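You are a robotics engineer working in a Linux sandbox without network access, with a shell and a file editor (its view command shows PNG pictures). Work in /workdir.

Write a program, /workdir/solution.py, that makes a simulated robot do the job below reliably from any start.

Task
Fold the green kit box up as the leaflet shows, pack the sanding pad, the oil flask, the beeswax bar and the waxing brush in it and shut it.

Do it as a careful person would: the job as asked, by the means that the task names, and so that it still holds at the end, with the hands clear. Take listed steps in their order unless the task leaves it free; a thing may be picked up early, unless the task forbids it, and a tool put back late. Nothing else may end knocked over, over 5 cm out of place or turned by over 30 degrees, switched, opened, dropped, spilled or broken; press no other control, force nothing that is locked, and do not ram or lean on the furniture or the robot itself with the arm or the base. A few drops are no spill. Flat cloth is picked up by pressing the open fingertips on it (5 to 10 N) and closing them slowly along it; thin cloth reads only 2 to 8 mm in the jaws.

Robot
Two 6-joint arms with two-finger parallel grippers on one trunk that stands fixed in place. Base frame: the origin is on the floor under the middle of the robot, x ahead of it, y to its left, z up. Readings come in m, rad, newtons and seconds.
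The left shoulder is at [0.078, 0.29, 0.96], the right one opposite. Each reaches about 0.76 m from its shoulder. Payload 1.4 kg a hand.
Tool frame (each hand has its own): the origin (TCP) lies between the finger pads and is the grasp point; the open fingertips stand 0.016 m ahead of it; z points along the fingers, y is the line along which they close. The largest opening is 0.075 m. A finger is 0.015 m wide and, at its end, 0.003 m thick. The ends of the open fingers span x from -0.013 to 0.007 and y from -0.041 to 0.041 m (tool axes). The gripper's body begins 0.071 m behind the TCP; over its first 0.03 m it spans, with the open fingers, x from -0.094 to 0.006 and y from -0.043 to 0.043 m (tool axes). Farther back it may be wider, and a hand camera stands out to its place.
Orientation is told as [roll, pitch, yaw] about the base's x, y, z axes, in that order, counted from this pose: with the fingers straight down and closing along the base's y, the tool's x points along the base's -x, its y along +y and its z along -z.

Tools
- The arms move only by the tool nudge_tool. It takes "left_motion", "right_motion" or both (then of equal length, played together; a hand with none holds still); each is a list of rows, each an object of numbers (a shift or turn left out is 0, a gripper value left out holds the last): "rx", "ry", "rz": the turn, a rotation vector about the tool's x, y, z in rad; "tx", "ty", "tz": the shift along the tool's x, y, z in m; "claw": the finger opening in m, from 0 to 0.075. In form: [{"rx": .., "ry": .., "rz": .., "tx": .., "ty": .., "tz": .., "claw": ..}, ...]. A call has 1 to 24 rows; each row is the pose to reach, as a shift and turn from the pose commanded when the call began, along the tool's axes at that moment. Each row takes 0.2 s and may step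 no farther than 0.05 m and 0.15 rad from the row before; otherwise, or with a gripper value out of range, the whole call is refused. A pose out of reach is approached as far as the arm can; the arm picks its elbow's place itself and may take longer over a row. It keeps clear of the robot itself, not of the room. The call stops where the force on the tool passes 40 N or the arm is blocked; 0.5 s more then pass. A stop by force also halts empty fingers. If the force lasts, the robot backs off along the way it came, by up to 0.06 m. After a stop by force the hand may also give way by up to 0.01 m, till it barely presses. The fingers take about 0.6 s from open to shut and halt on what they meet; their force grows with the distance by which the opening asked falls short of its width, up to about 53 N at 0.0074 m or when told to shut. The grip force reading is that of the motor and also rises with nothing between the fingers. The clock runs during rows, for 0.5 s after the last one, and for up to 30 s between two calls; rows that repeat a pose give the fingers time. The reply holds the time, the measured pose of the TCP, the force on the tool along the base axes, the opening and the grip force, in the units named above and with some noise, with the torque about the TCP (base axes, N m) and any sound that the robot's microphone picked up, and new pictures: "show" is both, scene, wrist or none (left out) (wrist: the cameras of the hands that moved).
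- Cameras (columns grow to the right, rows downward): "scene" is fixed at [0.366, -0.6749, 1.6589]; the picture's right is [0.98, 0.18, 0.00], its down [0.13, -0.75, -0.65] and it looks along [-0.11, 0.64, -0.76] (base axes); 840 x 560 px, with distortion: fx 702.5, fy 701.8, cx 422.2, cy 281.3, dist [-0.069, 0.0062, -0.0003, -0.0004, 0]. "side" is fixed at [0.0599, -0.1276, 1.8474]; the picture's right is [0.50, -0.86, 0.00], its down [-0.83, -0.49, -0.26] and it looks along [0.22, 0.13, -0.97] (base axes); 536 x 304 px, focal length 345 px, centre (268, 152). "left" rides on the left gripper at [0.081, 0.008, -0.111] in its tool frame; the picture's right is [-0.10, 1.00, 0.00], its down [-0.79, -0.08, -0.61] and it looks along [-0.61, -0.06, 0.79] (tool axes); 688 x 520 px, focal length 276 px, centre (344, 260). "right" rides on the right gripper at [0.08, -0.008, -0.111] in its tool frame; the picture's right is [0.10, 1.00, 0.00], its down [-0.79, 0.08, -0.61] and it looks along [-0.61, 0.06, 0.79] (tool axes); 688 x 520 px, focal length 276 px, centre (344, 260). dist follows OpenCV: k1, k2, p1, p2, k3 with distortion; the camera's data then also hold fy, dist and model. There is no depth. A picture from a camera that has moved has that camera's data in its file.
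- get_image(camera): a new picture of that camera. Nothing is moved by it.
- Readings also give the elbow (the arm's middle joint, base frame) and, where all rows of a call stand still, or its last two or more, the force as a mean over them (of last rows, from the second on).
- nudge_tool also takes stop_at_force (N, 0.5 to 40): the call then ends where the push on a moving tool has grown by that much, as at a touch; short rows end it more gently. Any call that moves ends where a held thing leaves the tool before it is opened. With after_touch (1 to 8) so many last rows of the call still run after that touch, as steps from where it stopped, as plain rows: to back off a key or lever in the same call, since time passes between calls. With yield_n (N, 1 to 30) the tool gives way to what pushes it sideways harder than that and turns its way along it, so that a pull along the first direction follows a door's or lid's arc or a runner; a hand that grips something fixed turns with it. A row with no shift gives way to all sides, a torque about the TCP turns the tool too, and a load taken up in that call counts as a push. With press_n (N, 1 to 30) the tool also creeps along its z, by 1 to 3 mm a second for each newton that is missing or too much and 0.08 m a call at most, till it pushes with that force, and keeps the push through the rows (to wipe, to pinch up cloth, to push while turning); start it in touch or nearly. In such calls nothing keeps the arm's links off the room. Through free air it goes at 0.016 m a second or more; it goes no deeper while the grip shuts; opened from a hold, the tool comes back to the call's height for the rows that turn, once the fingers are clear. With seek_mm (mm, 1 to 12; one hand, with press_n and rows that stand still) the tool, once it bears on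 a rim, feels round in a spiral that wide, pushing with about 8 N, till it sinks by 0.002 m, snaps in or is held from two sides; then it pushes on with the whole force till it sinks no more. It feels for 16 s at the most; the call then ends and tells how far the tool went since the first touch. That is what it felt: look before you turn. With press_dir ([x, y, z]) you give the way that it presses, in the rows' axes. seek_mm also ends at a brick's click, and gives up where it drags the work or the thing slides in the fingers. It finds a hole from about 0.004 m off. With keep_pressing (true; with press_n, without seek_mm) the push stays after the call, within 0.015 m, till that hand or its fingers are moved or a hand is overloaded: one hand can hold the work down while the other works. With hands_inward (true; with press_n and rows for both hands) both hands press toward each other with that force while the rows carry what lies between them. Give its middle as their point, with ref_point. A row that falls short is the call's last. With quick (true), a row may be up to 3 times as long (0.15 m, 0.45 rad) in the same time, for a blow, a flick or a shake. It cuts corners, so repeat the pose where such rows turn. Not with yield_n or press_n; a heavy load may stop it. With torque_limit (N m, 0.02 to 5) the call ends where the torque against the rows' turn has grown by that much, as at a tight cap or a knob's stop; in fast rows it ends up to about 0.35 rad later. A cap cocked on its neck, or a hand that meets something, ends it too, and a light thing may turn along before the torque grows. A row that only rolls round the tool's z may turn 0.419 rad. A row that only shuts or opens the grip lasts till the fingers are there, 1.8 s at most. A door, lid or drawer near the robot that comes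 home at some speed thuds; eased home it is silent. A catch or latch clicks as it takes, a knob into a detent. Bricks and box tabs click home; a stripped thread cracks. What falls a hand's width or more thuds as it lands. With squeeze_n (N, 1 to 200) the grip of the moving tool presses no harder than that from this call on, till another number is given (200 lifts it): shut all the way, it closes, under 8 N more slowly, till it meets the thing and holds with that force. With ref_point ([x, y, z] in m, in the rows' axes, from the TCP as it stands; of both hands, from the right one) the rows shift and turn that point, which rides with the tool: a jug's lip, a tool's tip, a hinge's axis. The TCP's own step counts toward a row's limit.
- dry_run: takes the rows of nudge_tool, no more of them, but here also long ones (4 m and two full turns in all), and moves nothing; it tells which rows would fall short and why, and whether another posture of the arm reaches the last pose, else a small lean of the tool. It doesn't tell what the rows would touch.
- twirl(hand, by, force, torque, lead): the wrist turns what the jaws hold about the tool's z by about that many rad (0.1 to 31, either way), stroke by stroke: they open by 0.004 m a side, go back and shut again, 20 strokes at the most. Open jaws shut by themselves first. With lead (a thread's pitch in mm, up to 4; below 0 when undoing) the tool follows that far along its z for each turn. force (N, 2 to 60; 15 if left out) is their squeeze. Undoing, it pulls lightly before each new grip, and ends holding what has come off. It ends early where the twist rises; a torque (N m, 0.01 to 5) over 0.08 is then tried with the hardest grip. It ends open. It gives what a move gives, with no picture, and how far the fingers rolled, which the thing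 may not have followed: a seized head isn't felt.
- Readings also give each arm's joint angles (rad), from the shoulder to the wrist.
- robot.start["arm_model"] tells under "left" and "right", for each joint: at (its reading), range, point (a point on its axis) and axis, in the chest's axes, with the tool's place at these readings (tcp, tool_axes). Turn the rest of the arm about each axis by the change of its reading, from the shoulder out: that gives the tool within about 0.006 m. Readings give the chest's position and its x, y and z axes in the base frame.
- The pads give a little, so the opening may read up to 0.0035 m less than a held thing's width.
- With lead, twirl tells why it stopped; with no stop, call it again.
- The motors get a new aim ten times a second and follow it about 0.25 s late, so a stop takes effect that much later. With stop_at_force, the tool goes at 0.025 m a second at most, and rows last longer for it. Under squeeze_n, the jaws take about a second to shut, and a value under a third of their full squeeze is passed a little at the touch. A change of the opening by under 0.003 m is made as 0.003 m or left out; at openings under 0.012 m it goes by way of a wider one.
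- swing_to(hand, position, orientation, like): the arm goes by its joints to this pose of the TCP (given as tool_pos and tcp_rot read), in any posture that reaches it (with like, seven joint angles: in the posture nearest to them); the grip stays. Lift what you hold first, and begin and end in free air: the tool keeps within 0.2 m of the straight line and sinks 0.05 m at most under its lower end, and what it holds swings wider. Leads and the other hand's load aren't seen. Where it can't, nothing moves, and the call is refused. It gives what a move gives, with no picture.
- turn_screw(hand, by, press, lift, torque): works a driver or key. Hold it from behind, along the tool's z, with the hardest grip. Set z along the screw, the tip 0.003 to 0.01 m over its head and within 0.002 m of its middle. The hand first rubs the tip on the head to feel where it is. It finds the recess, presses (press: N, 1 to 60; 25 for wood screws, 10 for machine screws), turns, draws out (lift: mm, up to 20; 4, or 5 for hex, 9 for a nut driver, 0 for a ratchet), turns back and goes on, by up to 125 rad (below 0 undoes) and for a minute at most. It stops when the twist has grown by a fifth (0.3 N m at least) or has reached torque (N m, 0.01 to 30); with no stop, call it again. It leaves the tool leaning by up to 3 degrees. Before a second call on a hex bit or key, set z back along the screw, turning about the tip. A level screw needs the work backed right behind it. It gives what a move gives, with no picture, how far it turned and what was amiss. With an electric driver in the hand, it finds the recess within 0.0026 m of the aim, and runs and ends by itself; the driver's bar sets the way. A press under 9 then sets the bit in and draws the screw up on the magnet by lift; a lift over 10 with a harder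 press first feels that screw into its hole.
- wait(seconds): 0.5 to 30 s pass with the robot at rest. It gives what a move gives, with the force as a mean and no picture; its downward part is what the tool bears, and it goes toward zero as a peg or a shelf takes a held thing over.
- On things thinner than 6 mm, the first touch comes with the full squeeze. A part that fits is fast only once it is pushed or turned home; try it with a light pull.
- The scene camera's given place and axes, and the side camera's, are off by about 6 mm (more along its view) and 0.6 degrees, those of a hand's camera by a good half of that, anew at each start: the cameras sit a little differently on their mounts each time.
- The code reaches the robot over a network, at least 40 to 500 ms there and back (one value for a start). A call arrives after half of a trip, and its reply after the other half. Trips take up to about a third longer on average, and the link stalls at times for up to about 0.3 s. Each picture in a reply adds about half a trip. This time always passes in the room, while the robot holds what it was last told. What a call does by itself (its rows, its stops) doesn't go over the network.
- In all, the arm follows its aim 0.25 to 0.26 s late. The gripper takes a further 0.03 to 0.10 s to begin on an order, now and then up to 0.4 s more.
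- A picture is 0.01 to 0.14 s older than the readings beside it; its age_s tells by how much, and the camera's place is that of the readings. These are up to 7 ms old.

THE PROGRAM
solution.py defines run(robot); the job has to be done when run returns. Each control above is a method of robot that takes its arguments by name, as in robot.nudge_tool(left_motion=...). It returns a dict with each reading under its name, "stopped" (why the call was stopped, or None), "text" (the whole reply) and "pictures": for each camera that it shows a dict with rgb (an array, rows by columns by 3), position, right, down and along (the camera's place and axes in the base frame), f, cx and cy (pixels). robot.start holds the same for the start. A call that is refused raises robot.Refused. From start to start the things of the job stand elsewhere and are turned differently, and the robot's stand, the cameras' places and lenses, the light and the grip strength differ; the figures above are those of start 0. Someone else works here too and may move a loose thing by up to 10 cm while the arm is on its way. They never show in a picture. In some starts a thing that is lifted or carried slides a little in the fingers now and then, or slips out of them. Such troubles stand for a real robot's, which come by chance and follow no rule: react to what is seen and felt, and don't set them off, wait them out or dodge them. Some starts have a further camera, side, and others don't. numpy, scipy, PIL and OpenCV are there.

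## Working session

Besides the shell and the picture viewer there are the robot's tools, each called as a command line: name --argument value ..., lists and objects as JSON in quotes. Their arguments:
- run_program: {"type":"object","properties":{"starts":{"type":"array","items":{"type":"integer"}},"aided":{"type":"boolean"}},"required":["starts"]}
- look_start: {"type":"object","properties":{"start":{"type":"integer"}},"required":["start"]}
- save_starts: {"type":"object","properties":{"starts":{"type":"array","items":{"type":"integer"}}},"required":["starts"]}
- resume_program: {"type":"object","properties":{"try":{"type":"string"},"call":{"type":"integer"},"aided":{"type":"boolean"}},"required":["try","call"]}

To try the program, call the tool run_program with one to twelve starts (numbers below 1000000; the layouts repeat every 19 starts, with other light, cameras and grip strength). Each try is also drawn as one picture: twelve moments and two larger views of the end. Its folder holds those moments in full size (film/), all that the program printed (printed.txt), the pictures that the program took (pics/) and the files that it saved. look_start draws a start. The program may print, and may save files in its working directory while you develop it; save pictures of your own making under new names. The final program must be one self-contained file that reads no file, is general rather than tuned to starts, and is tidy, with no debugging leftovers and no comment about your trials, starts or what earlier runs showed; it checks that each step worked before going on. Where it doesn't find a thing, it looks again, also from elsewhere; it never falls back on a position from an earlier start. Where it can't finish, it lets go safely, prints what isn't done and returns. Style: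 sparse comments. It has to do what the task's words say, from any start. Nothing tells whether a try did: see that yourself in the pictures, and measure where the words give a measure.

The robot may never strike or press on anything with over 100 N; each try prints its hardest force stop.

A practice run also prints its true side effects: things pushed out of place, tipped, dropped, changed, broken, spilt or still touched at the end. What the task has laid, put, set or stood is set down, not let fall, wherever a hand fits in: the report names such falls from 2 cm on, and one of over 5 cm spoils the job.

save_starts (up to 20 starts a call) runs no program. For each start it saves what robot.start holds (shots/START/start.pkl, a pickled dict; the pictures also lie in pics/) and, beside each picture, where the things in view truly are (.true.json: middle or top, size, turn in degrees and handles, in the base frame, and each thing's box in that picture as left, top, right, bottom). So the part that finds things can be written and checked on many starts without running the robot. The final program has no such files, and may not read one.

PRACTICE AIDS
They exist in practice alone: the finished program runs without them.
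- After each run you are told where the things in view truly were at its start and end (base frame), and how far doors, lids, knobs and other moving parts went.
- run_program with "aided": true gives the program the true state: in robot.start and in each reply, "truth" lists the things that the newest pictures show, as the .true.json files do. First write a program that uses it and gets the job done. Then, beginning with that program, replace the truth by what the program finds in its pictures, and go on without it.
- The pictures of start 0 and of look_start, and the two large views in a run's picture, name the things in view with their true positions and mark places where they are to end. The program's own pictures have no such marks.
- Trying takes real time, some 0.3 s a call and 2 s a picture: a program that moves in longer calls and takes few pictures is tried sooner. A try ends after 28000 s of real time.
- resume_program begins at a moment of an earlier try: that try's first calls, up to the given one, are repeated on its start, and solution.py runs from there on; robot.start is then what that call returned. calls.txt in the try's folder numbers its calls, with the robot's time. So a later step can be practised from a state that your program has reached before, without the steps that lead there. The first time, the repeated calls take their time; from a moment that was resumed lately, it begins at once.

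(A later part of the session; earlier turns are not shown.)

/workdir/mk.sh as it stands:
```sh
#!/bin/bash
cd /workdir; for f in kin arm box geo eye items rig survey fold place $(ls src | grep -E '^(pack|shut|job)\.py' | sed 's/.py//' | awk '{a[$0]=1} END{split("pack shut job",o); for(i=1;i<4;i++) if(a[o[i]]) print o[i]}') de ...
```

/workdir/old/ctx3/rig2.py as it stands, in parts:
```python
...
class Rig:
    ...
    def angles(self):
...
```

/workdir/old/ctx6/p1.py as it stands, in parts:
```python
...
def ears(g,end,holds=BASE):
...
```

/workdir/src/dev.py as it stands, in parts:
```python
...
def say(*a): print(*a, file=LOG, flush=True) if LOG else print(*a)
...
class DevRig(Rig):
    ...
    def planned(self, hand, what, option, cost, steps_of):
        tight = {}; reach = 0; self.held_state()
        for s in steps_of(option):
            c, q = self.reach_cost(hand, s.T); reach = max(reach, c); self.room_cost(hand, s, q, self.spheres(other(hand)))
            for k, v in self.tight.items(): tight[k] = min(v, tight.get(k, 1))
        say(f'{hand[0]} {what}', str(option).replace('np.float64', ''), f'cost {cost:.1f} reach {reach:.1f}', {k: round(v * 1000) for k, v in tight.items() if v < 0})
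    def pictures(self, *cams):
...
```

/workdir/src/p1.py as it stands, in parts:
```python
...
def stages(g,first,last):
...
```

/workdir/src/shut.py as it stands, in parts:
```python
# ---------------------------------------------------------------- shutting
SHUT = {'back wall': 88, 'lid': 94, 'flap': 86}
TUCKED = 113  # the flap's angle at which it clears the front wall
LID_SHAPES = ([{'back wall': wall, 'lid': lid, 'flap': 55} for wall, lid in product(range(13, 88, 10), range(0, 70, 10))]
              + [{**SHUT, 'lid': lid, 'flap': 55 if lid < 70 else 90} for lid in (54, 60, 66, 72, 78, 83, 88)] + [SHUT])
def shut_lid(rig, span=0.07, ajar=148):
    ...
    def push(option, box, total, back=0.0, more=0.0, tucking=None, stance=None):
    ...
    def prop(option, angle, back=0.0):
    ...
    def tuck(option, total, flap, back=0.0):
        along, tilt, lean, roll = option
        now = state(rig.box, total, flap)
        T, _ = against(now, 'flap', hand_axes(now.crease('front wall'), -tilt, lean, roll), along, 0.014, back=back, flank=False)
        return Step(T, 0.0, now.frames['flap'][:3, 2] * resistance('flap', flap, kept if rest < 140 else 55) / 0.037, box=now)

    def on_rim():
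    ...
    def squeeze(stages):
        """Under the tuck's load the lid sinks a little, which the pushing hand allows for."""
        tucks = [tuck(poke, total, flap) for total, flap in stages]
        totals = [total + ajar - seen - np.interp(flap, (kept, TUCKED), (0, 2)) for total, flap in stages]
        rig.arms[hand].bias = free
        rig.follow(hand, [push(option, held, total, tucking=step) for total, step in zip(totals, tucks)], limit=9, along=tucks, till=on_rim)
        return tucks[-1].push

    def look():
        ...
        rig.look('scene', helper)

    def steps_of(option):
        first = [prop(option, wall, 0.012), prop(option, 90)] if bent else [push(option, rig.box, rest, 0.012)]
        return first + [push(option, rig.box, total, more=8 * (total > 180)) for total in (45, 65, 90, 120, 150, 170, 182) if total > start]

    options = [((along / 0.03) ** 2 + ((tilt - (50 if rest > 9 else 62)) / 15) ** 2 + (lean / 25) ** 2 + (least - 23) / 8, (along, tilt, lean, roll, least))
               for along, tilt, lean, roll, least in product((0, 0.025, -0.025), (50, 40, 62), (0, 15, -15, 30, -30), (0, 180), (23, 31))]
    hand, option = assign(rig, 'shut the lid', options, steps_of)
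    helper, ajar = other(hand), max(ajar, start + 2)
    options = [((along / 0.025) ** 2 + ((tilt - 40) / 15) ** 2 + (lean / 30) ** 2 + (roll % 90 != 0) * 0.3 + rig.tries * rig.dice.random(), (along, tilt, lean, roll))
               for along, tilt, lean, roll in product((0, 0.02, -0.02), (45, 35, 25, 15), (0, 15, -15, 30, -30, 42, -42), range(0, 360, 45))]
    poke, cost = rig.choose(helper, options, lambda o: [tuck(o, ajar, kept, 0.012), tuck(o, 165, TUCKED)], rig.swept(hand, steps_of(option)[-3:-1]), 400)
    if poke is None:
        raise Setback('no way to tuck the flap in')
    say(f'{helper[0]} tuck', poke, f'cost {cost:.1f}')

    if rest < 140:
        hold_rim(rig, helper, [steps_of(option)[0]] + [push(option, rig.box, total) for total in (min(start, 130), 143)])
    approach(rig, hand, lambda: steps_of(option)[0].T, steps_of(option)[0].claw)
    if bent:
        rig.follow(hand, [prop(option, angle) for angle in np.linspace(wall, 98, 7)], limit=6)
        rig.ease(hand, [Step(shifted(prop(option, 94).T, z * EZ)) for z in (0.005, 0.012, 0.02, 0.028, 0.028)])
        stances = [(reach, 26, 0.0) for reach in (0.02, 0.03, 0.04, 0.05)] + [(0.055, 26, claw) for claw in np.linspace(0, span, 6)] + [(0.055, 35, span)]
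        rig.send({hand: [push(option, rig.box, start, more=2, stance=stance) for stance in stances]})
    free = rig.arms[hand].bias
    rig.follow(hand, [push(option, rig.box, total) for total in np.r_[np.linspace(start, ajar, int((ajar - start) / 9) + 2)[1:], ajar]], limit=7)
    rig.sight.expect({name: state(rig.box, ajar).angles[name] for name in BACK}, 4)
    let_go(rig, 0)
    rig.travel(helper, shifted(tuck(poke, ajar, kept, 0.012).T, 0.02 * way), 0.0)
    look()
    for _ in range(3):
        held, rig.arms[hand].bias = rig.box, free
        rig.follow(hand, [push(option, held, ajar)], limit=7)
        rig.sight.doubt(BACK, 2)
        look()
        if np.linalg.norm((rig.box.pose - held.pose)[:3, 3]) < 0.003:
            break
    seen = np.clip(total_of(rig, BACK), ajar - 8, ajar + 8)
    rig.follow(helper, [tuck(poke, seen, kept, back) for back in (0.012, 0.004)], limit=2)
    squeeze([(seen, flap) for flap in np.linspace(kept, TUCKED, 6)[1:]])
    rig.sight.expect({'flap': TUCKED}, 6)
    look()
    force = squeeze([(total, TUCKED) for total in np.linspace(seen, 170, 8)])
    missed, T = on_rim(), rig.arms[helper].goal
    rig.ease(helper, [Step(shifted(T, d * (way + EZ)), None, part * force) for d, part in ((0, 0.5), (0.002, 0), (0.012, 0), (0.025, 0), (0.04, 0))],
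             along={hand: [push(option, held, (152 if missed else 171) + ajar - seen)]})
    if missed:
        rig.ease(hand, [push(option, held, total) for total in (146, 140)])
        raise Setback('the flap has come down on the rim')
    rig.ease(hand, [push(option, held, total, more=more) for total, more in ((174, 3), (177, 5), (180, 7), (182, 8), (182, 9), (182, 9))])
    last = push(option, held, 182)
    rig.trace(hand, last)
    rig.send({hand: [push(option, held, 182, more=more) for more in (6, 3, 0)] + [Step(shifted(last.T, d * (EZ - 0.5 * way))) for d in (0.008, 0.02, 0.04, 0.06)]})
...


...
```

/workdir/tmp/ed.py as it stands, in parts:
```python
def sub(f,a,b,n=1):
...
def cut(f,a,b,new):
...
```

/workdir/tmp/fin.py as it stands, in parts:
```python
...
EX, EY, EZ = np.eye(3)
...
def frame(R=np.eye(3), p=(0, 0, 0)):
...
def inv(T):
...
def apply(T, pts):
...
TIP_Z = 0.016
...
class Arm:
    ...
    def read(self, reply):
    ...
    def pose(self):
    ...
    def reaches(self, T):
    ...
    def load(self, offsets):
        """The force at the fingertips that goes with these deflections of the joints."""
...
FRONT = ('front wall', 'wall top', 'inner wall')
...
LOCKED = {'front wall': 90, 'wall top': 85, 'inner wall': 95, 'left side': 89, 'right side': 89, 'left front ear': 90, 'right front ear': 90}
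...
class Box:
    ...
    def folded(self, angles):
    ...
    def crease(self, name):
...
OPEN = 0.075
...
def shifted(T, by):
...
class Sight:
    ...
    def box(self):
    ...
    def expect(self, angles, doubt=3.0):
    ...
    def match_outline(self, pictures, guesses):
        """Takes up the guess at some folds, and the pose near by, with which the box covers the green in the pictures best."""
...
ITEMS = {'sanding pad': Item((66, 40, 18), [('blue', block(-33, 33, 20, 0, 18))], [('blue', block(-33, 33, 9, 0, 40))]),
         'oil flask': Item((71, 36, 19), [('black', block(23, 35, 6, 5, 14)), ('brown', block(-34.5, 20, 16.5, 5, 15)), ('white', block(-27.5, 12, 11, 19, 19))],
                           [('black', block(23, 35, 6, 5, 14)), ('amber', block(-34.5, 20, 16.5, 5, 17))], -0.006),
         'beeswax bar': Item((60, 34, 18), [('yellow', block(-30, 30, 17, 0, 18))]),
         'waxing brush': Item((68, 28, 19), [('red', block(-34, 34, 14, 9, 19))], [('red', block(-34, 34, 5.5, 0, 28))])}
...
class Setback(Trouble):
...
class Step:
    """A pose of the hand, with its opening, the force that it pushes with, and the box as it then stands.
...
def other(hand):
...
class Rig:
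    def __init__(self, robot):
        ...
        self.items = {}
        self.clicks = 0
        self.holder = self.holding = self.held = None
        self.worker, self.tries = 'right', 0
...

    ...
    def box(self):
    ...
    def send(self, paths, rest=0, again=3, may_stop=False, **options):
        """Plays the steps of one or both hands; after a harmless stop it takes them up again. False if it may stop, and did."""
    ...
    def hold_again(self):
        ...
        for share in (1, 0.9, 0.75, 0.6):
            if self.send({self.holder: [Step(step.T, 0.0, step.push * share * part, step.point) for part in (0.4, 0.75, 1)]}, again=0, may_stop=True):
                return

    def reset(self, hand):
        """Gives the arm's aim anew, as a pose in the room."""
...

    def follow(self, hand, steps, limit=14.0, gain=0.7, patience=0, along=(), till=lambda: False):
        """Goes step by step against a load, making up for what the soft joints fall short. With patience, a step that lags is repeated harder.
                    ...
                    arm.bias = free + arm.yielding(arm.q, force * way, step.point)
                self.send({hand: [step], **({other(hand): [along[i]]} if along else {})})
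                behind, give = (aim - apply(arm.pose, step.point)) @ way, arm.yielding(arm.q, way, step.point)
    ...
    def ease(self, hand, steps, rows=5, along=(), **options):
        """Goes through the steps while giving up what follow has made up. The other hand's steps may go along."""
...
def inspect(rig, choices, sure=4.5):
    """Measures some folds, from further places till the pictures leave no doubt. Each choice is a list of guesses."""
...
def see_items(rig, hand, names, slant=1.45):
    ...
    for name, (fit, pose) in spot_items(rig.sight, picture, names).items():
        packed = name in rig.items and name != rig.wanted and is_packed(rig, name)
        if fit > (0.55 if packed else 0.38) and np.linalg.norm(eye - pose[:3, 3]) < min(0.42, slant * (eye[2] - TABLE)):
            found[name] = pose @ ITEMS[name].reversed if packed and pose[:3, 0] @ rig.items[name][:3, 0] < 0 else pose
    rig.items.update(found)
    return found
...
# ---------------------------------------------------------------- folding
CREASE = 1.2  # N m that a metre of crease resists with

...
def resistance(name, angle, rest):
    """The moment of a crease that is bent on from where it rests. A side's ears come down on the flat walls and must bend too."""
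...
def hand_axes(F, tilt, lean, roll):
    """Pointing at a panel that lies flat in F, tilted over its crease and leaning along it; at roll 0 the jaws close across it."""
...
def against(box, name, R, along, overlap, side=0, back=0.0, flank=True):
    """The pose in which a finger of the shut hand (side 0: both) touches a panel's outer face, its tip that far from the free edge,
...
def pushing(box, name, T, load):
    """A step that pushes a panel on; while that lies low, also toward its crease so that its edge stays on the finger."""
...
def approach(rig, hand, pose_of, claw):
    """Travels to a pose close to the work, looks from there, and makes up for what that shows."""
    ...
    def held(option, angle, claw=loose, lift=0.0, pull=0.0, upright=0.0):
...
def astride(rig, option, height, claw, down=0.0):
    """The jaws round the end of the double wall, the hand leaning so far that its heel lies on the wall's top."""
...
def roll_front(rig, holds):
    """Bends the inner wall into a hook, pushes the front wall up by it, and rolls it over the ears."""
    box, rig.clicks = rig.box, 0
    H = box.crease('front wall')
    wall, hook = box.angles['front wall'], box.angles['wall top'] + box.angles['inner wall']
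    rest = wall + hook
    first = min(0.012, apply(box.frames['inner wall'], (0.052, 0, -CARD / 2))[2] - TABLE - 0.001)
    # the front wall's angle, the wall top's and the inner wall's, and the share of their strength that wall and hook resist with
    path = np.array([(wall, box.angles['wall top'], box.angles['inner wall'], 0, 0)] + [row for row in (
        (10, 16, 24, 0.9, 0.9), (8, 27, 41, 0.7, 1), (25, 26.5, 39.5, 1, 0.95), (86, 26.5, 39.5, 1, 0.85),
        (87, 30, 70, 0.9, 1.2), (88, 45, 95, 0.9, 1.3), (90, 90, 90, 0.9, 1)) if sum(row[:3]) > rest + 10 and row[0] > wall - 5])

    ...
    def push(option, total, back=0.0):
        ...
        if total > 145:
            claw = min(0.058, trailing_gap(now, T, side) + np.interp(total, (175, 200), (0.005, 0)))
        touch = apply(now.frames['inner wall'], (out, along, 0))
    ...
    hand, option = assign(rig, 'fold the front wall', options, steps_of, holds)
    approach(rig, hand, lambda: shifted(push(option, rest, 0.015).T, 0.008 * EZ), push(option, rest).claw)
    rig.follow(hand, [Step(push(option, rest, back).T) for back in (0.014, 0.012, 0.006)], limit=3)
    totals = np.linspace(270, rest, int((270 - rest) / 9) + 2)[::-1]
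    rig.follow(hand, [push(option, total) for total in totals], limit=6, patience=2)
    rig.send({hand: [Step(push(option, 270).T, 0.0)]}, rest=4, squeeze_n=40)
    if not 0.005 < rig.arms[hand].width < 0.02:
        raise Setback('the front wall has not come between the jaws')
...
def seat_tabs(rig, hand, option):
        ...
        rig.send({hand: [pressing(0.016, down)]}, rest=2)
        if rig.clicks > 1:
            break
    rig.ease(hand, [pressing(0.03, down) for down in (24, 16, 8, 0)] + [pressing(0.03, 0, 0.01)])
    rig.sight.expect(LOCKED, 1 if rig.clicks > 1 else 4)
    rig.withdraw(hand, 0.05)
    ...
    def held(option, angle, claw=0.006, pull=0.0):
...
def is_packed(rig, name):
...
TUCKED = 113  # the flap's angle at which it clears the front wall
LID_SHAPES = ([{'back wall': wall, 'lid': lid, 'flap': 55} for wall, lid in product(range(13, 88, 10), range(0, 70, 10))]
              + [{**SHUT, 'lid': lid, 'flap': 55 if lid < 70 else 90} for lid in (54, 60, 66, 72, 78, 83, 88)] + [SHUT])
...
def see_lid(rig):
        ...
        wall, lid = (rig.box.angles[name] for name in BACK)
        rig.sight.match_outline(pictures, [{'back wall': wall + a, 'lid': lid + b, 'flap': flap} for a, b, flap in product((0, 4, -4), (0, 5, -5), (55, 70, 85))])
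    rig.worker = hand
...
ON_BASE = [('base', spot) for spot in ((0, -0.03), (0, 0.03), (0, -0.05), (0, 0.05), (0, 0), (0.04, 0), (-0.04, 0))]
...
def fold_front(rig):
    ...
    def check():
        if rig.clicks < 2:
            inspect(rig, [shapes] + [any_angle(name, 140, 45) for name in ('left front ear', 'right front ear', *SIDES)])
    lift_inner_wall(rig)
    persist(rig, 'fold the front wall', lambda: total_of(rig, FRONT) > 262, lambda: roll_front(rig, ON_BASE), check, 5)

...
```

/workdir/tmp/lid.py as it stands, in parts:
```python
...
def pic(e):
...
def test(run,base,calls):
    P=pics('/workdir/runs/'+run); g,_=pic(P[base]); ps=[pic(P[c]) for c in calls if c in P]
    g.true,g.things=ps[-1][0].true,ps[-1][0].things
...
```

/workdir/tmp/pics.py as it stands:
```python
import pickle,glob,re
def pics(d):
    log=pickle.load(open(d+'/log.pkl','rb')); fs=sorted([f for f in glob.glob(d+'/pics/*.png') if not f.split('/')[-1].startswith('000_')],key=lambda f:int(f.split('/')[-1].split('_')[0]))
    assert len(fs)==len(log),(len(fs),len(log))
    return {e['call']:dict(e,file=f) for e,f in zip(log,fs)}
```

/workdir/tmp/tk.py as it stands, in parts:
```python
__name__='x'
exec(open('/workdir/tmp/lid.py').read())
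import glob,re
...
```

```bash
cd /workdir && export OMP_NUM_THREADS=1 OPENBLAS_NUM_THREADS=1; cp -r src old/ctx21a; cat > tmp/e1.py <<'E'
import sys; sys.path.insert(0,'tmp'); from ed import *
sub('rig',"""again=0, may_stop=True):
                return
""","""again=0, may_stop=True):
                self.holding = Step(step.T, 0.0, step.push * share, step.point)
                return
""")
sub('rig',"along=(), till=lambda: False):","along=(), till=lambda: False, **options):")
sub('rig',"self.send({hand: [step], **({other(hand): [along[i]]} if along else {})})","self.send({hand: [step], **({other(hand): [along[i]]} if along else {})}, **options)")
sub('rig',"        self.clicks = 0\n","        self.clicks = self.slack = 0\n")
sub('job',"""        if rig.clicks < 2:
            inspect(""","""        if rig.clicks > 1:
            rig.sight.expect(LOCKED, 1)
        else:
            inspect(""")
sub('job',"lambda: roll_front(rig, ON_BASE), check, 5)","lambda: roll_front(rig, ON_BASE), check, 7)")
sub('fold','''    """Bends the inner wall into a hook, pushes the front wall up by it, and rolls it over the ears."""''',
'''    """Bends the inner wall into a hook, pushes the front wall up by it, and rolls it over the ears.

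    Where the hook is bent already, the other finger may push the wall up instead.
    """''')
sub('fold',"""    rest = wall + hook
""","""    propped = hook > 58 and wall > 8 and (wall < 35 or rig.tries % 2 == PROP_PARITY)
    upright = 88 if propped else wall
    rest = upright + hook
""")
sub('fold',"path = np.array([(wall, box.angles['wall top'], box.angles['inner wall'], 0, 0)]","path = np.array([(upright, box.angles['wall top'], box.angles['inner wall'], 0.9 * propped, 0)]")
sub('fold',"and row[0] > wall - 5])","and row[0] > upright - 5])")
sub('fold',"np.interp(total, (175, 200), (0.005, 0)))","np.interp(total, (175, 200), (0.005, 0)) * (not propped))")
sub('fold',"""    def steps_of(option):
        rolling = [push(option, rest, 0.015)] + [push(option, total) for total in (80, 144, 180, 220, 266) if total > rest]
        return rolling + [astride(rig, (option[-1], option[3]), 0.01, 0.012, 20)]
""","""    def prop(option, angle, back=0.0, claw=OPEN):
        along, _, lean, roll, steep, _ = option
        now = rig.box.folded({'front wall': angle})
        R = hand_axes(H, -steep - np.interp(angle, (50, 85), (0, 1)) * np.interp(hook, (62, 90), (14, 0)), lean, roll)
        side = np.sign(R[:, 1] @ H[:3, 0])
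        T, _ = against(now, 'front wall', R, along, np.interp(angle, (60, 88), (0.016, 0.011)), side, back)
        step = pushing(now, 'front wall', T @ frame(p=(0, -side * claw / 2, 0)), (back <= 0) * resistance('front wall', angle + 1, wall) / 0.05)
        step.claw, step.point = claw, (0, side * claw / 2, TIP_Z)
        return step

    def before(option, back):
        return prop(option, wall, back) if propped else push(option, rest, back)

    def steps_of(option):
        rolling = [prop(option, 90)] * propped + [push(option, total) for total in (80, 144, 180, 220, 266) if total > rest]
        return [before(option, 0.015)] + rolling + [astride(rig, (option[-1], option[3]), 0.01, 0.012, 20)]
""")
sub('fold',"""    approach(rig, hand, lambda: shifted(push(option, rest, 0.015).T, 0.008 * EZ), push(option, rest).claw)
    rig.follow(hand, [Step(push(option, rest, back).T) for back in (0.014, 0.012, 0.006)], limit=3)
    totals = np.linspace(270, rest, int((270 - rest) / 9) + 2)[::-1]
    rig.follow(hand, [push(option, total) for total in totals], limit=6, patience=2)
    rig.send({hand: [Step(push(option, 270).T, 0.0)]}, rest=4, squeeze_n=40)
""","""    approach(rig, hand, lambda: shifted(before(option, 0.015).T, 0.008 * EZ), before(option, 0).claw)
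    rig.follow(hand, [Step(before(option, back).T) for back in (0.014, 0.012, 0.006)], limit=3)
    start, free = max(rest, 186 * propped), rig.arms[hand].bias
    if propped:
        rig.follow(hand, [prop(option, angle) for angle in np.linspace(wall, 90, int(abs(90 - wall) / 9) + 2)], limit=9, patience=2)
        rig.follow(hand, [prop(option, 90, claw=claw) for claw in np.linspace(OPEN, push(option, start).claw, 4)[1:]], limit=9)
        rig.arms[hand].bias = free
    totals = np.linspace(start, 270, int((270 - start) / 9) + 2)
    rig.follow(hand, [push(option, total) for total in totals[totals < 210]], limit=6, patience=2)
    # The card now slides between the jaws, which the robot takes for a slip.
    rig.follow(hand, [push(option, total) for total in totals[totals >= 210]], limit=6, patience=2, may_stop=True)
    rig.send({hand: [Step(push(option, 270).T, 0.0)]}, rest=4, may_stop=True, squeeze_n=40)
""")
sub('fold',"CREASE = 1.2 ","PROP_PARITY = 0\nCREASE = 1.2 ")
sub('survey',"""        packed = name in rig.items and name != rig.wanted and is_packed(rig, name)
""","""        was = rig.items.get(name, pose)
        packed = name in rig.items and name != rig.wanted and is_packed(rig, name)
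""")
sub('survey',"""            found[name] = pose @ ITEMS[name].reversed if packed and pose[:3, 0] @ rig.items[name][:3, 0] < 0 else pose
""","""            swapped = pose[:3, 0] @ was[:3, 0] < -0.8 and np.linalg.norm((pose - was)[:3, 3]) < 0.035  # an item's ends are easily mistaken
            found[name] = pose @ ITEMS[name].reversed if swapped else pose
""")
# shutting
sub('shut',"along, 0.014, back=back, flank=False)","along, np.interp(flap, (60, 100), (0.017, 0.014)), back=back, flank=False)")
sub('shut',"totals = [total + ajar - seen -","totals = [total + aim - seen -")
sub('shut',"    helper, ajar = other(hand), max(ajar, start + 2)\n","    helper, ajar = other(hand), max(ajar, start + 2)\n    aim = ajar + rig.slack\n")
sub('shut',"np.r_[np.linspace(start, ajar, int((ajar - start) / 9) + 2)[1:], ajar]]","np.r_[np.linspace(start, aim, int((aim - start) / 9) + 2)[1:], aim]]")
sub('shut',"rig.follow(hand, [push(option, held, ajar)], limit=7)","rig.follow(hand, [push(option, held, aim)], limit=7)")
cut('shut',"    squeeze([(seen, flap) for flap","    rig.ease(hand, [push(option, held, total, more=more)","""    force = squeeze([(seen, flap) for flap in np.linspace(kept, TUCKED, max(6, int((TUCKED - kept) / 12) + 1))[1:]])
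    rig.sight.expect({'flap': TUCKED}, 6)
    look()
    under = (rig.box.pose - held.pose)[:3, 3] @ way > 0.008  # the lid stood too high: the tuck passed under the flap and didn't stay the box
    if not under:
        force = squeeze([(total, TUCKED) for total in np.linspace(seen, 170, 8)])
    missed, T, out = under or on_rim(), rig.arms[helper].goal, 1.4 * way if under else way + EZ
    rig.ease(helper, [Step(shifted(T, d * out), None, part * force) for d, part in ((0, 0.5), (0.002, 0), (0.012, 0), (0.025, 0), (0.04, 0))],
             along={hand: [push(option, held, (152 if missed else 171) + aim - seen)]})
    if missed:
        rig.slack = min(8, rig.slack + 4 * under)
        rig.ease(hand, [push(option, held, total) for total in (146, 140)])
        raise Setback('the flap has not gone in')
""")
E
cat tmp/ed.py; python3 tmp/e1.py; grep -n "flap has not gone in" -A3 src/shut.py | cut -c1-150; ./mk.sh p1
cat > tmp/sl.py <<'E'
__name__='x'
exec(open('/workdir/tmp/lid.py').read())
import re
BASE=list(LID_SHAPES); FLAT=[{**s,'flap':12} for s in BASE[:56] if 30<s['back wall']<70 and s['lid']>15]
for run in sys.argv[1:]:
    L=open(f'/workdir/runs/{run}/log.txt').read(); L=L[L.index('shut the lid'):]; P=pics('/workdir/runs/'+run)
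    for c in [int(x) for x in re.findall(r'(?m)^=> (\d+) .*m 0 v0',L)][:3]:
        cs=[k for k in P if c-12<k<=c][-6:]; g,_=pic(P[cs[-1]]); ps=[pic(P[k])[1] for k in cs]
        if g.true['lid']>80: continue
        for p in ps: p.pixel=np.linalg.norm(g.box.pose[:3,3]-p.pose[:3,3])/p.focal[0]
        t0=time.time(); g.sight.match_outline(ps,FLAT+BASE); a=dict(g.box.angles); wall,lid=a['back wall'],a['lid']
        g.sight.match_outline(ps,[{'back wall': wall + a, 'lid': lid + b, 'flap': flap} for a, b, flap in product((0, 4, -4), (0, 5, -5), (0,15,35,55, 70, 85))])
        print(run,c,len(ps),f'{time.time()-t0:.0f}s',[(a[k],g.box.angles[k],round(g.true[k])) for k in SHUT],flush=True)
E
(timeout 100 python3 tmp/sl.py 055_start130 052_start79 052_start88 & timeout 100 python3 tmp/sl.py 052_start77 052_start83 052_start94; wait) 2>&1 | sed 's/np.float64//g' | tail -14
```

```text
def sub(f,a,b,n=1):
    f='/workdir/'+(f if '.' in f else f'src/{f}.py'); s=open(f).read(); assert a in s,(f,a); open(f,'w').write(s.replace(a,b) if n==0 else s.replace(a,b,n))
def cut(f,a,b,new):
    f='/workdir/'+(f if '.' in f else f'src/{f}.py'); s=open(f).read(); i=s.index(a); j=s.index(b,i) if b else len(s); open(f,'w').write(s[:i]+new+s[j:])
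122:        raise Setback('the flap has not gone in')
123-    rig.ease(hand, [push(option, held, total, more=more) for total, more in ((174, 3), (177, 5), (180, 7), (182, 8), (182, 9), (182, 9))])
124-    last = push(option, held, 182)
125-    rig.trace(hand, last)
055_start130 884 6 8s [((53.0), (49.0), 49), ((40.0), (40.0), 41), ((12.0), (15.0), 12)]
052_start77 773 6 9s [((53.0), (49.0), 51), ((50.0), (55.0), 52), ((55.0), (85.0), 44)]
055_start130 944 6 9s [((73.0), (73.0), 51), ((10.0), (10.0), 49), ((55.0), (55.0), -5)]
052_start77 808 6 9s [((53.0), (53.0), 51), ((50.0), (50.0), 53), ((55.0), (55.0), 47)]
055_start130 1017 6 8s [((53.0), (57.0), 51), ((50.0), (45.0), 52), ((12.0), (15.0), 3)]
052_start77 870 6 8s [((53.0), (49.0), 52), ((50.0), (55.0), 53), ((55.0), (55.0), 47)]
052_start79 908 6 9s [((53.0), (57.0), 51), ((50.0), (45.0), 50), ((55.0), (55.0), 48)]
052_start83 852 6 9s [((53.0), (53.0), 51), ((50.0), (45.0), 50), ((55.0), (55.0), 45)]
052_start88 873 6 8s [((53.0), (57.0), 51), ((50.0), (45.0), 50), ((55.0), (55.0), 44)]
052_start83 875 6 8s [((53.0), (53.0), 51), ((50.0), (45.0), 50), ((55.0), (55.0), 45)]
052_start94 813 6 8s [((53.0), (49.0), 51), ((50.0), (55.0), 52), ((55.0), (35.0), 40)]
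052_start94 876 6 10s [((88.0), (88.0), 86), ((72.0), (72.0), 76), ((90.0), (85.0), 91)]
052_start94 901 6 8s [((88.0), (88.0), 86), ((72.0), (72.0), 76), ((90.0), (85.0), 91)]
```

```bash
cd /workdir && export OMP_NUM_THREADS=1 OPENBLAS_NUM_THREADS=1; cat > tmp/e2.py <<'E'
import sys; sys.path.insert(0,'tmp'); from ed import *
sub('shut',"LID_SHAPES = ([{'back wall': wall, 'lid': lid, 'flap': 55} for","LID_SHAPES = ([{'back wall': wall, 'lid': lid, 'flap': 8} for wall, lid in product((43, 53, 63), range(20, 70, 10))]\n              + [{'back wall': wall, 'lid': lid, 'flap': 55} for")
sub('shut',"(0, 5, -5), (55, 70, 85))","(0, 5, -5), (0, 15, 35, 55, 70, 85))")
E
python3 tmp/e2.py; cat > src/p4.py <<'E'
PROP_PARITY = 1
_trace = DevRig.trace
def trace2(self, h, s):
    _trace(self, h, s)
    if self.abort and s.box and s.box.angles['left back ear'] < 30 and self.abort < sum(s.box.angles[k] for k in FRONT) < 269:
        self.abort = 0; raise Setback('SABOTAGE')
DevRig.trace = trace2; DevRig.abort = 0
def play(g):
    stages(g,'cal','frontears')
    x = g.things['green kit box']['centre']
    g.abort = {0: 200, 1: 245}.get(int(abs(g.robot.start['left_tool_pos'][0]) * 1e4 + 0.5) % 5, 0)
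    say('ABORT AT', g.abort)
    stages(g,'tray','shut')
E
./mk.sh p4; cat > tmp/pr.py <<'E'
import pickle
for s in (117,130):
    rec,_=pickle.load(open(f'/workdir/runs/055_start{s}/record.pkl','rb')); print(s, rec[0]['call'], rec[0]['reply']['left_tool_pos'], int(abs(rec[0]['reply']['left_tool_pos'][0])*1e4+.5)%5)
E
python3 tmp/pr.py; cat > tmp/tr.py <<'E'
__name__='x'
exec(open('/workdir/tmp/lid.py').read())
class Done(Exception): pass
def t(run,c,ang,tries):
    P=pics('/workdir/runs/'+run); c=max(k for k in P if k<=c); g,_=pic(P[c]); g.sight.expect(dict(zip(FRONT,ang)),2); g.tries=tries; g.holder=None
    G=roll_front.__globals__; G['PROP_PARITY']=1
    G['let_go']=lambda *a: None; G['take_hold']=lambda *a: None; G['approach']=lambda *a: a[2](); G['say']=print
    g.travel=lambda *a: None; g.planned=lambda h,w,o,c,s: print(run,ang,h,o,round(c,1))
    H=g.box.crease('front wall')
    def fol(hand,steps,**k):
        for s in steps:
            w=s.claw if s.claw is not None else OPEN
            tips=sorted([tuple((apply(inv(H),apply(s.T,(0,e*w/2,TIP_Z)))[[0,2]]*[-1000,1000]).round().astype(int).tolist()) for e in (1,-1)])
            print(tips, s.box and [round(s.box.angles[n]) for n in FRONT], round(s.load,1), g.arms[hand].reaches(s.T), end='; ')
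        print()
    g.follow=fol
    def snd(*a,**k): raise Done
    g.send=snd
    try: roll_front(g,ON_BASE)
    except Done: pass
t('055_start117',306,(19,26,39),1); t('055_start116',337,(52,8,99),1)
E
timeout 200 python3 tmp/tr.py 2>&1 | sed 's/np.float64//g; s/True//g' | cut -c1-900
```

```text
117 1 [0.3192, 0.4172, 0.9261] 2
130 1 [0.3215, 0.4164, 0.932] 0
Traceback (most recent call last):
  File "/workdir/tmp/tr.py", line 21, in <module>
    t('055_start117',306,(19,26,39),1); t('055_start116',337,(52,8,99),1)
    ~^^^^^^^^^^^^^^^^^^^^^^^^^^^^^^^^^
  File "/workdir/tmp/tr.py", line 19, in t
    try: roll_front(g,ON_BASE)
         ~~~~~~~~~~^^^^^^^^^^^
  File "fold", line 371, in roll_front
  File "fold", line 141, in assign
  File "rig", line 301, in choose
  File "fold", line 365, in steps_of
TypeError: can't multiply sequence by non-int of type 'numpy.bool'
```

```bash
cd /workdir && export OMP_NUM_THREADS=1 OPENBLAS_NUM_THREADS=1; python3 - <<'E'
import sys; sys.path.insert(0,'tmp'); from ed import *
sub('fold',"rolling = [prop(option, 90)] * propped + [","rolling = ([prop(option, 90)] if propped else []) + [")
sub('p4',"{0: 200, 1: 245}","{1: 200, 3: 245}")
sub('p4',"    x = g.things['green kit box']['centre']\n","")
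E
./mk.sh p4; timeout 200 python3 tmp/tr.py 2>&1 | sed 's/np.float64//g; s/True//g' | cut -c1-900
```

```text
055_start117 (19, 26, 39) left (((0.055), -15, 0, 0, 28, 22), ('base', (0, -0.03), -94, 38, 135)) 1.4
[(-56, 0), (10, 35)] None 0.0 ; [(-54, 0), (12, 35)] None 0.0 ; [(-48, 0), (18, 35)] None 0.0 ; 
[(-42, 0), (24, 35)] [19, 26, 39] 0.2 ; [(-39, 7), (27, 43)] [28, 26, 39] 1.5 ; [(-35, 14), (32, 50)] [37, 26, 39] 2.9 ; [(-30, 21), (37, 56)] [46, 26, 39] 4.2 ; [(-23, 26), (42, 63)] [54, 26, 39] 4.5 ; [(-17, 31), (46, 72)] [63, 26, 39] 4.5 ; [(-13, 36), (48, 80)] [72, 26, 39] 4.5 ; [(-8, 40), (50, 87)] [81, 26, 39] 4.5 ; [(-2, 42), (56, 91)] [90, 26, 39] 4.5 ; 
[(-2, 42), (49, 85)] [90, 26, 39] 4.5 ; [(-2, 42), (42, 79)] [90, 26, 39] 4.5 ; [(-2, 42), (36, 74)] [90, 26, 39] 4.5 ; 
[(-3, 34), (40, 56)] [87, 30, 69] 0.0 ; [(-3, 32), (40, 50)] [87, 33, 75] 0.0 ; [(-3, 30), (39, 45)] [87, 36, 80] 0.0 ; 
[(-3, 29), (37, 39)] [88, 39, 85] 0.0 ; [(-3, 27), (34, 34)] [88, 42, 90] 0.0 ; [(-2, 25), (31, 29)] [88, 45, 95] 0.0 ; [(-2, 23), (27, 25)] [88, 54, 94] 0.0 ; [(-2, 20), (23, 21)] [89, 63, 93] 0.0 ; [(-4, 18), (19, 17)] [89, 72, 92] 0.0 ; [(-5, 16), (14, 15)] [90, 81, 91] 0.0 ; [(-7, 15), (9, 13)] [90, 90, 90] 0.0 ; 
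055_start116 (52, 8, 99) left (((0.055), -15, 0, 0, 28, 22), ('base', (0, -0.03), -87, 38, 135)) 1.8
[(-39, 25), (27, 60)] None 0.0 ; [(-37, 25), (29, 60)] None 0.0 ; [(-31, 25), (35, 60)] None 0.0 ; 
[(-25, 25), (41, 60)] [52, 8, 99] 0.1 ; [(-20, 29), (47, 64)] [60, 8, 99] 0.7 ; [(-16, 33), (51, 69)] [67, 8, 99] 1.2 ; [(-12, 37), (55, 73)] [75, 8, 99] 1.8 ; [(-7, 40), (59, 75)] [82, 8, 99] 2.4 ; [(-2, 42), (65, 77)] [90, 8, 99] 3.0 ; 
[(-2, 42), (56, 72)] [90, 8, 99] 3.0 ; [(-2, 42), (47, 67)] [90, 8, 99] 3.0 ; [(-2, 42), (37, 63)] [90, 8, 99] 3.0 ; 
[(-3, 34), (38, 51)] [88, 8, 99] 0.0 ; [(-3, 32), (37, 45)] [88, 17, 98] 0.0 ; 
[(-3, 29), (36, 40)] [88, 27, 97] 0.0 ; [(-2, 27), (34, 34)] [88, 36, 96] 0.0 ; [(-2, 25), (31, 29)] [88, 45, 95] 0.0 ; [(-2, 23), (27, 25)] [88, 54, 94] 0.0 ; [(-2, 20), (23, 21)] [89, 63, 93] 0.0 ; [(-4, 18), (19, 17)] [89, 72, 92] 0.0 ; [(-5, 16), (14, 15)] [90, 81, 91] 0.0 ; [(-7, 15), (9, 13)] [90, 90, 90] 0.0 ; 
```

run_program --starts '[117,130,133,134,135,136,137,138,139,140,141,142]' --aided true

```text
start 117: the program ran to its end; ended at 0 s after 0 calls; force stops 0; side effects: none; picture: runs/056_start117/film.png
truly, at the start (base frame, m): green kit box middle [0.442, 0.1, 0.741], turned 171.0 degrees; sanding pad middle [0.408, -0.318, 0.749], turned -165.0 degrees; green kit box inside top [0.442, 0.098, 0.743], turned 171.0 degrees; oil flask middle [0.565, -0.262, 0.749], turned -95.0 degrees; beeswax bar middle [0.713, -0.293, 0.749], turned -4.0 degrees; waxing brush middle [0.376, -0.245, 0.749], turned -156.0 degrees; green kit box right back ear middle [0.309, 0.021, 0.741], turned to 0.0 degrees (shut 90.0, open 0.0); green kit box right side middle [0.325, 0.119, 0.741], turned to -0.0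 degrees (shut 90.0, open 0.0); green kit box lid flap middle [0.395, -0.183, 0.741], turned to 0.0 degrees (shut 90.0, open 0.0); green kit box right lid wing middle [0.304, -0.079, 0.741], turned to 0.0 degrees (shut 90.0, open 0.0); green kit box back wall middle [0.426, 0.001, 0.741], turned to -0.0 degrees (shut 90.0, open 0.0); green kit box lid middle [0.41, -0.094, 0.741], turned to 0.0 degrees (shut 90.0, open 0.0); green kit box right front ear middle [0.342, 0.218, 0.741], turned to -0.0 degrees (shut 90.0, open 0.0); green kit box left lid wing middle [0.515, -0.114, 0.741], turned to 0.0 degrees (shut 90.0, open 0.0); green kit box front wall middle [0.459, 0.199, 0.741], turned to -0.0 degrees (shut 90.0, open 0.0); green kit box wall top middle [0.463, 0.229, 0.741], turned to -0.0 degrees (shut 90.0, open 0.0)
truly, at the end (base frame, m): green kit box middle [0.442, 0.1, 0.741], turned 171.0 degrees; sanding pad middle [0.408, -0.318, 0.749], turned -165.0 degrees; green kit box inside top [0.442, 0.098, 0.743], turned 171.0 degrees; oil flask middle [0.565, -0.262, 0.749], turned -95.0 degrees; beeswax bar middle [0.713, -0.293, 0.749], turned -4.0 degrees; waxing brush middle [0.376, -0.245, 0.749], turned -156.0 degrees; green kit box right back ear middle [0.309, 0.021, 0.741], turned to 0.0 degrees (shut 90.0, open 0.0); green kit box right side middle [0.325, 0.119, 0.741], turned to -0.0 degrees (shut 90.0, open 0.0); green kit box lid flap middle [0.395, -0.183, 0.741], turned to 0.0 degrees (shut 90.0, open 0.0); green kit box right lid wing middle [0.304, -0.079, 0.741], turned to 0.0 degrees (shut 90.0, open 0.0); green kit box back wall middle [0.426, 0.001, 0.741], turned to -0.0 degrees (shut 90.0, open 0.0); green kit box lid middle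 [0.41, -0.094, 0.741], turned to 0.0 degrees (shut 90.0, open 0.0); green kit box right front ear middle [0.342, 0.218, 0.741], turned to -0.0 degrees (shut 90.0, open 0.0); green kit box left lid wing middle [0.515, -0.114, 0.741], turned to 0.0 degrees (shut 90.0, open 0.0); green kit box front wall middle [0.459, 0.199, 0.741], turned to -0.0 degrees (shut 90.0, open 0.0); green kit box wall top middle [0.463, 0.229, 0.741], turned to -0.0 degrees (shut 90.0, open 0.0)
truly, parts that move: green kit box right back ear turns from 90 (shut) to 0 (open) degrees: 0 at the start, 0 to 0 on the way, 0 at the end; green kit box right side turns from 90 (shut) to 0 (open) degrees: -0 at the start, -0 to -0 on the way, -0 at the end; green kit box lid flap turns from 90 (shut) to 0 (open) degrees: 0 at the start, 0 to 0 on the way, 0 at the end; green kit box right lid wing turns from 90 (shut) to 0 (open) degrees: 0 at the start, 0 to 0 on the way, 0 at the end; green kit box back wall turns from 90 (shut) to 0 (open) degrees: -0 at the start, -0 to -0 on the way, -0 at the end; green kit box lid turns from 90 (shut) to 0 (open) degrees: 0 at the start, 0 to 0 on the way, 0 at the end; green kit box right front ear turns from 90 (shut) to 0 (open) degrees: -0 at the start, -0 to -0 on the way, -0 at the end; green kit box left lid wing turns from 90 (shut) to 0 (open) degrees: 0 at the start, 0 to 0 on the way, 0 at the end

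start 130: the program ran to its end; ended at 0 s after 0 calls; force stops 0; side effects: none; picture: runs/056_start130/film.png
truly, at the start (base frame, m): green kit box middle [0.344, 0.096, 0.741], turned 163.0 degrees; sanding pad middle [0.392, -0.228, 0.749], turned 89.0 degrees; green kit box inside top [0.344, 0.095, 0.743], turned 163.0 degrees; oil flask middle [0.488, -0.267, 0.749], turned -106.0 degrees; beeswax bar middle [0.492, -0.154, 0.749], turned 177.0 degrees; waxing brush middle [0.274, -0.25, 0.749], turned -110.0 degrees; green kit box back wall middle [0.315, 0.0, 0.741], turned to -0.0 degrees (shut 90.0, open 0.0); green kit box right back ear middle [0.202, 0.035, 0.741], turned to 0.0 degrees (shut 90.0, open 0.0); green kit box right side middle [0.231, 0.131, 0.741], turned to -0.0 degrees (shut 90.0, open 0.0); green kit box lid middle [0.287, -0.091, 0.741], turned to -0.0 degrees (shut 90.0, open 0.0); green kit box right lid wing middle [0.184, -0.063, 0.741], turned to 0.0 degrees (shut 90.0, open 0.0); green kit box left back ear middle [0.428, -0.034, 0.741], turned to 0.0 degrees (shut 90.0, open 0.0); green kit box front wall middle [0.374, 0.193, 0.741], turned to -0.0 degrees (shut 90.0, open 0.0); green kit box left side middle [0.457, 0.062, 0.741], turned to -0.0 degrees (shut 90.0, open 0.0); green kit box right front ear middle [0.261, 0.226, 0.741], turned to -0.0 degrees (shut 90.0, open 0.0); green kit box left lid wing middle [0.389, -0.126, 0.741], turned to 0.0 degrees (shut 90.0, open 0.0)
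truly, at the end (base frame, m): green kit box middle [0.344, 0.096, 0.741], turned 163.0 degrees; sanding pad middle [0.392, -0.228, 0.749], turned 89.0 degrees; green kit box inside top [0.344, 0.095, 0.743], turned 163.0 degrees; oil flask middle [0.488, -0.267, 0.749], turned -106.0 degrees; beeswax bar middle [0.492, -0.154, 0.749], turned 177.0 degrees; waxing brush middle [0.274, -0.25, 0.749], turned -110.0 degrees; green kit box back wall middle [0.315, 0.0, 0.741], turned to -0.0 degrees (shut 90.0, open 0.0); green kit box right back ear middle [0.202, 0.035, 0.741], turned to 0.0 degrees (shut 90.0, open 0.0); green kit box right side middle [0.231, 0.131, 0.741], turned to -0.0 degrees (shut 90.0, open 0.0); green kit box lid middle [0.287, -0.091, 0.741], turned to -0.0 degrees (shut 90.0, open 0.0); green kit box right lid wing middle [0.184, -0.063, 0.741], turned to 0.0 degrees (shut 90.0, open 0.0); green kit box left back ear middle [0.428, -0.034, 0.741], turned to 0.0 degrees (shut 90.0, open 0.0); green kit box front wall middle [0.374, 0.193, 0.741], turned to -0.0 degrees (shut 90.0, open 0.0); green kit box left side middle [0.457, 0.062, 0.741], turned to -0.0 degrees (shut 90.0, open 0.0); green kit box right front ear middle [0.261, 0.226, 0.741], turned to -0.0 degrees (shut 90.0, open 0.0); green kit box left lid wing middle [0.389, -0.126, 0.741], turned to 0.0 degrees (shut 90.0, open 0.0)
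truly, parts that move: green kit box back wall turns from 90 (shut) to 0 (open) degrees: -0 at the start, -0 to -0 on the way, -0 at the end; green kit box right back ear turns from 90 (shut) to 0 (open) degrees: 0 at the start, 0 to 0 on the way, 0 at the end; green kit box right side turns from 90 (shut) to 0 (open) degrees: -0 at the start, -0 to -0 on the way, -0 at the end; green kit box lid turns from 90 (shut) to 0 (open) degrees: -0 at the start, -0 to -0 on the way, -0 at the end; green kit box right lid wing turns from 90 (shut) to 0 (open) degrees: 0 at the start, 0 to 0 on the way, 0 at the end; green kit box left back ear turns from 90 (shut) to 0 (open) degrees: 0 at the start, 0 to 0 on the way, 0 at the end; green kit box front wall turns from 90 (shut) to 0 (open) degrees: -0 at the start, -0 to -0 on the way, -0 at the end; green kit box left side turns from 90 (shut) to 0 (open) degrees: -0 at the start, -0 to -0 on the way, -0 at the end

start 133: the program ran to its end; ended at 0 s after 0 calls; force stops 0; side effects: none; picture: runs/056_start133/film.png
truly, at the start (base frame, m): green kit box middle [0.372, 0.185, 0.741], turned 178.0 degrees; sanding pad middle [0.345, -0.188, 0.749], turned 46.0 degrees; green kit box inside top [0.372, 0.183, 0.743], turned 178.0 degrees; oil flask middle [0.447, -0.19, 0.749], turned -93.0 degrees; beeswax bar middle [0.565, -0.154, 0.749], turned -83.0 degrees; waxing brush middle [0.233, -0.119, 0.749], turned 127.0 degrees; green kit box back wall middle [0.369, 0.084, 0.741], turned to -0.0 degrees (shut 90.0, open 0.0); green kit box right side middle [0.254, 0.189, 0.741], turned to -0.0 degrees (shut 90.0, open 0.0); green kit box front wall middle [0.376, 0.286, 0.741], turned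 to -0.0 degrees (shut 90.0, open 0.0); green kit box wall top middle [0.377, 0.316, 0.741], turned to -0.0 degrees (shut 90.0, open 0.0); green kit box left side middle [0.49, 0.181, 0.741], turned to -0.0 degrees (shut 90.0, open 0.0); green kit box right back ear middle [0.251, 0.089, 0.741], turned to 0.0 degrees (shut 90.0, open 0.0); green kit box right front ear middle [0.258, 0.289, 0.741], turned to -0.0 degrees (shut 90.0, open 0.0); green kit box inner wall middle [0.378, 0.345, 0.741], turned to -0.0 degrees (shut 90.0, open 0.0); green kit box left back ear middle [0.487, 0.081, 0.741], turned to 0.0 degrees (shut 90.0, open 0.0); green kit box left front ear middle [0.494, 0.281, 0.741], turned to -0.0 degrees (shut 90.0, open 0.0)
truly, at the end (base frame, m): green kit box middle [0.372, 0.185, 0.741], turned 178.0 degrees; sanding pad middle [0.345, -0.188, 0.749], turned 46.0 degrees; green kit box inside top [0.372, 0.183, 0.743], turned 178.0 degrees; oil flask middle [0.447, -0.19, 0.749], turned -93.0 degrees; beeswax bar middle [0.565, -0.154, 0.749], turned -83.0 degrees; waxing brush middle [0.233, -0.119, 0.749], turned 127.0 degrees; green kit box back wall middle [0.369, 0.084, 0.741], turned to -0.0 degrees (shut 90.0, open 0.0); green kit box right side middle [0.254, 0.189, 0.741], turned to -0.0 degrees (shut 90.0, open 0.0); green kit box front wall middle [0.376, 0.286, 0.741], turned to -0.0 degrees (shut 90.0, open 0.0); green kit box wall top middle [0.377, 0.316, 0.741], turned to -0.0 degrees (shut 90.0, open 0.0); green kit box left side middle [0.49, 0.181, 0.741], turned to -0.0 degrees (shut 90.0, open 0.0); green kit box right back ear middle [0.251, 0.089, 0.741], turned to 0.0 degrees (shut 90.0, open 0.0); green kit box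 right front ear middle [0.258, 0.289, 0.741], turned to -0.0 degrees (shut 90.0, open 0.0); green kit box inner wall middle [0.378, 0.345, 0.741], turned to -0.0 degrees (shut 90.0, open 0.0); green kit box left back ear middle [0.487, 0.081, 0.741], turned to 0.0 degrees (shut 90.0, open 0.0); green kit box left front ear middle [0.494, 0.281, 0.741], turned to -0.0 degrees (shut 90.0, open 0.0)
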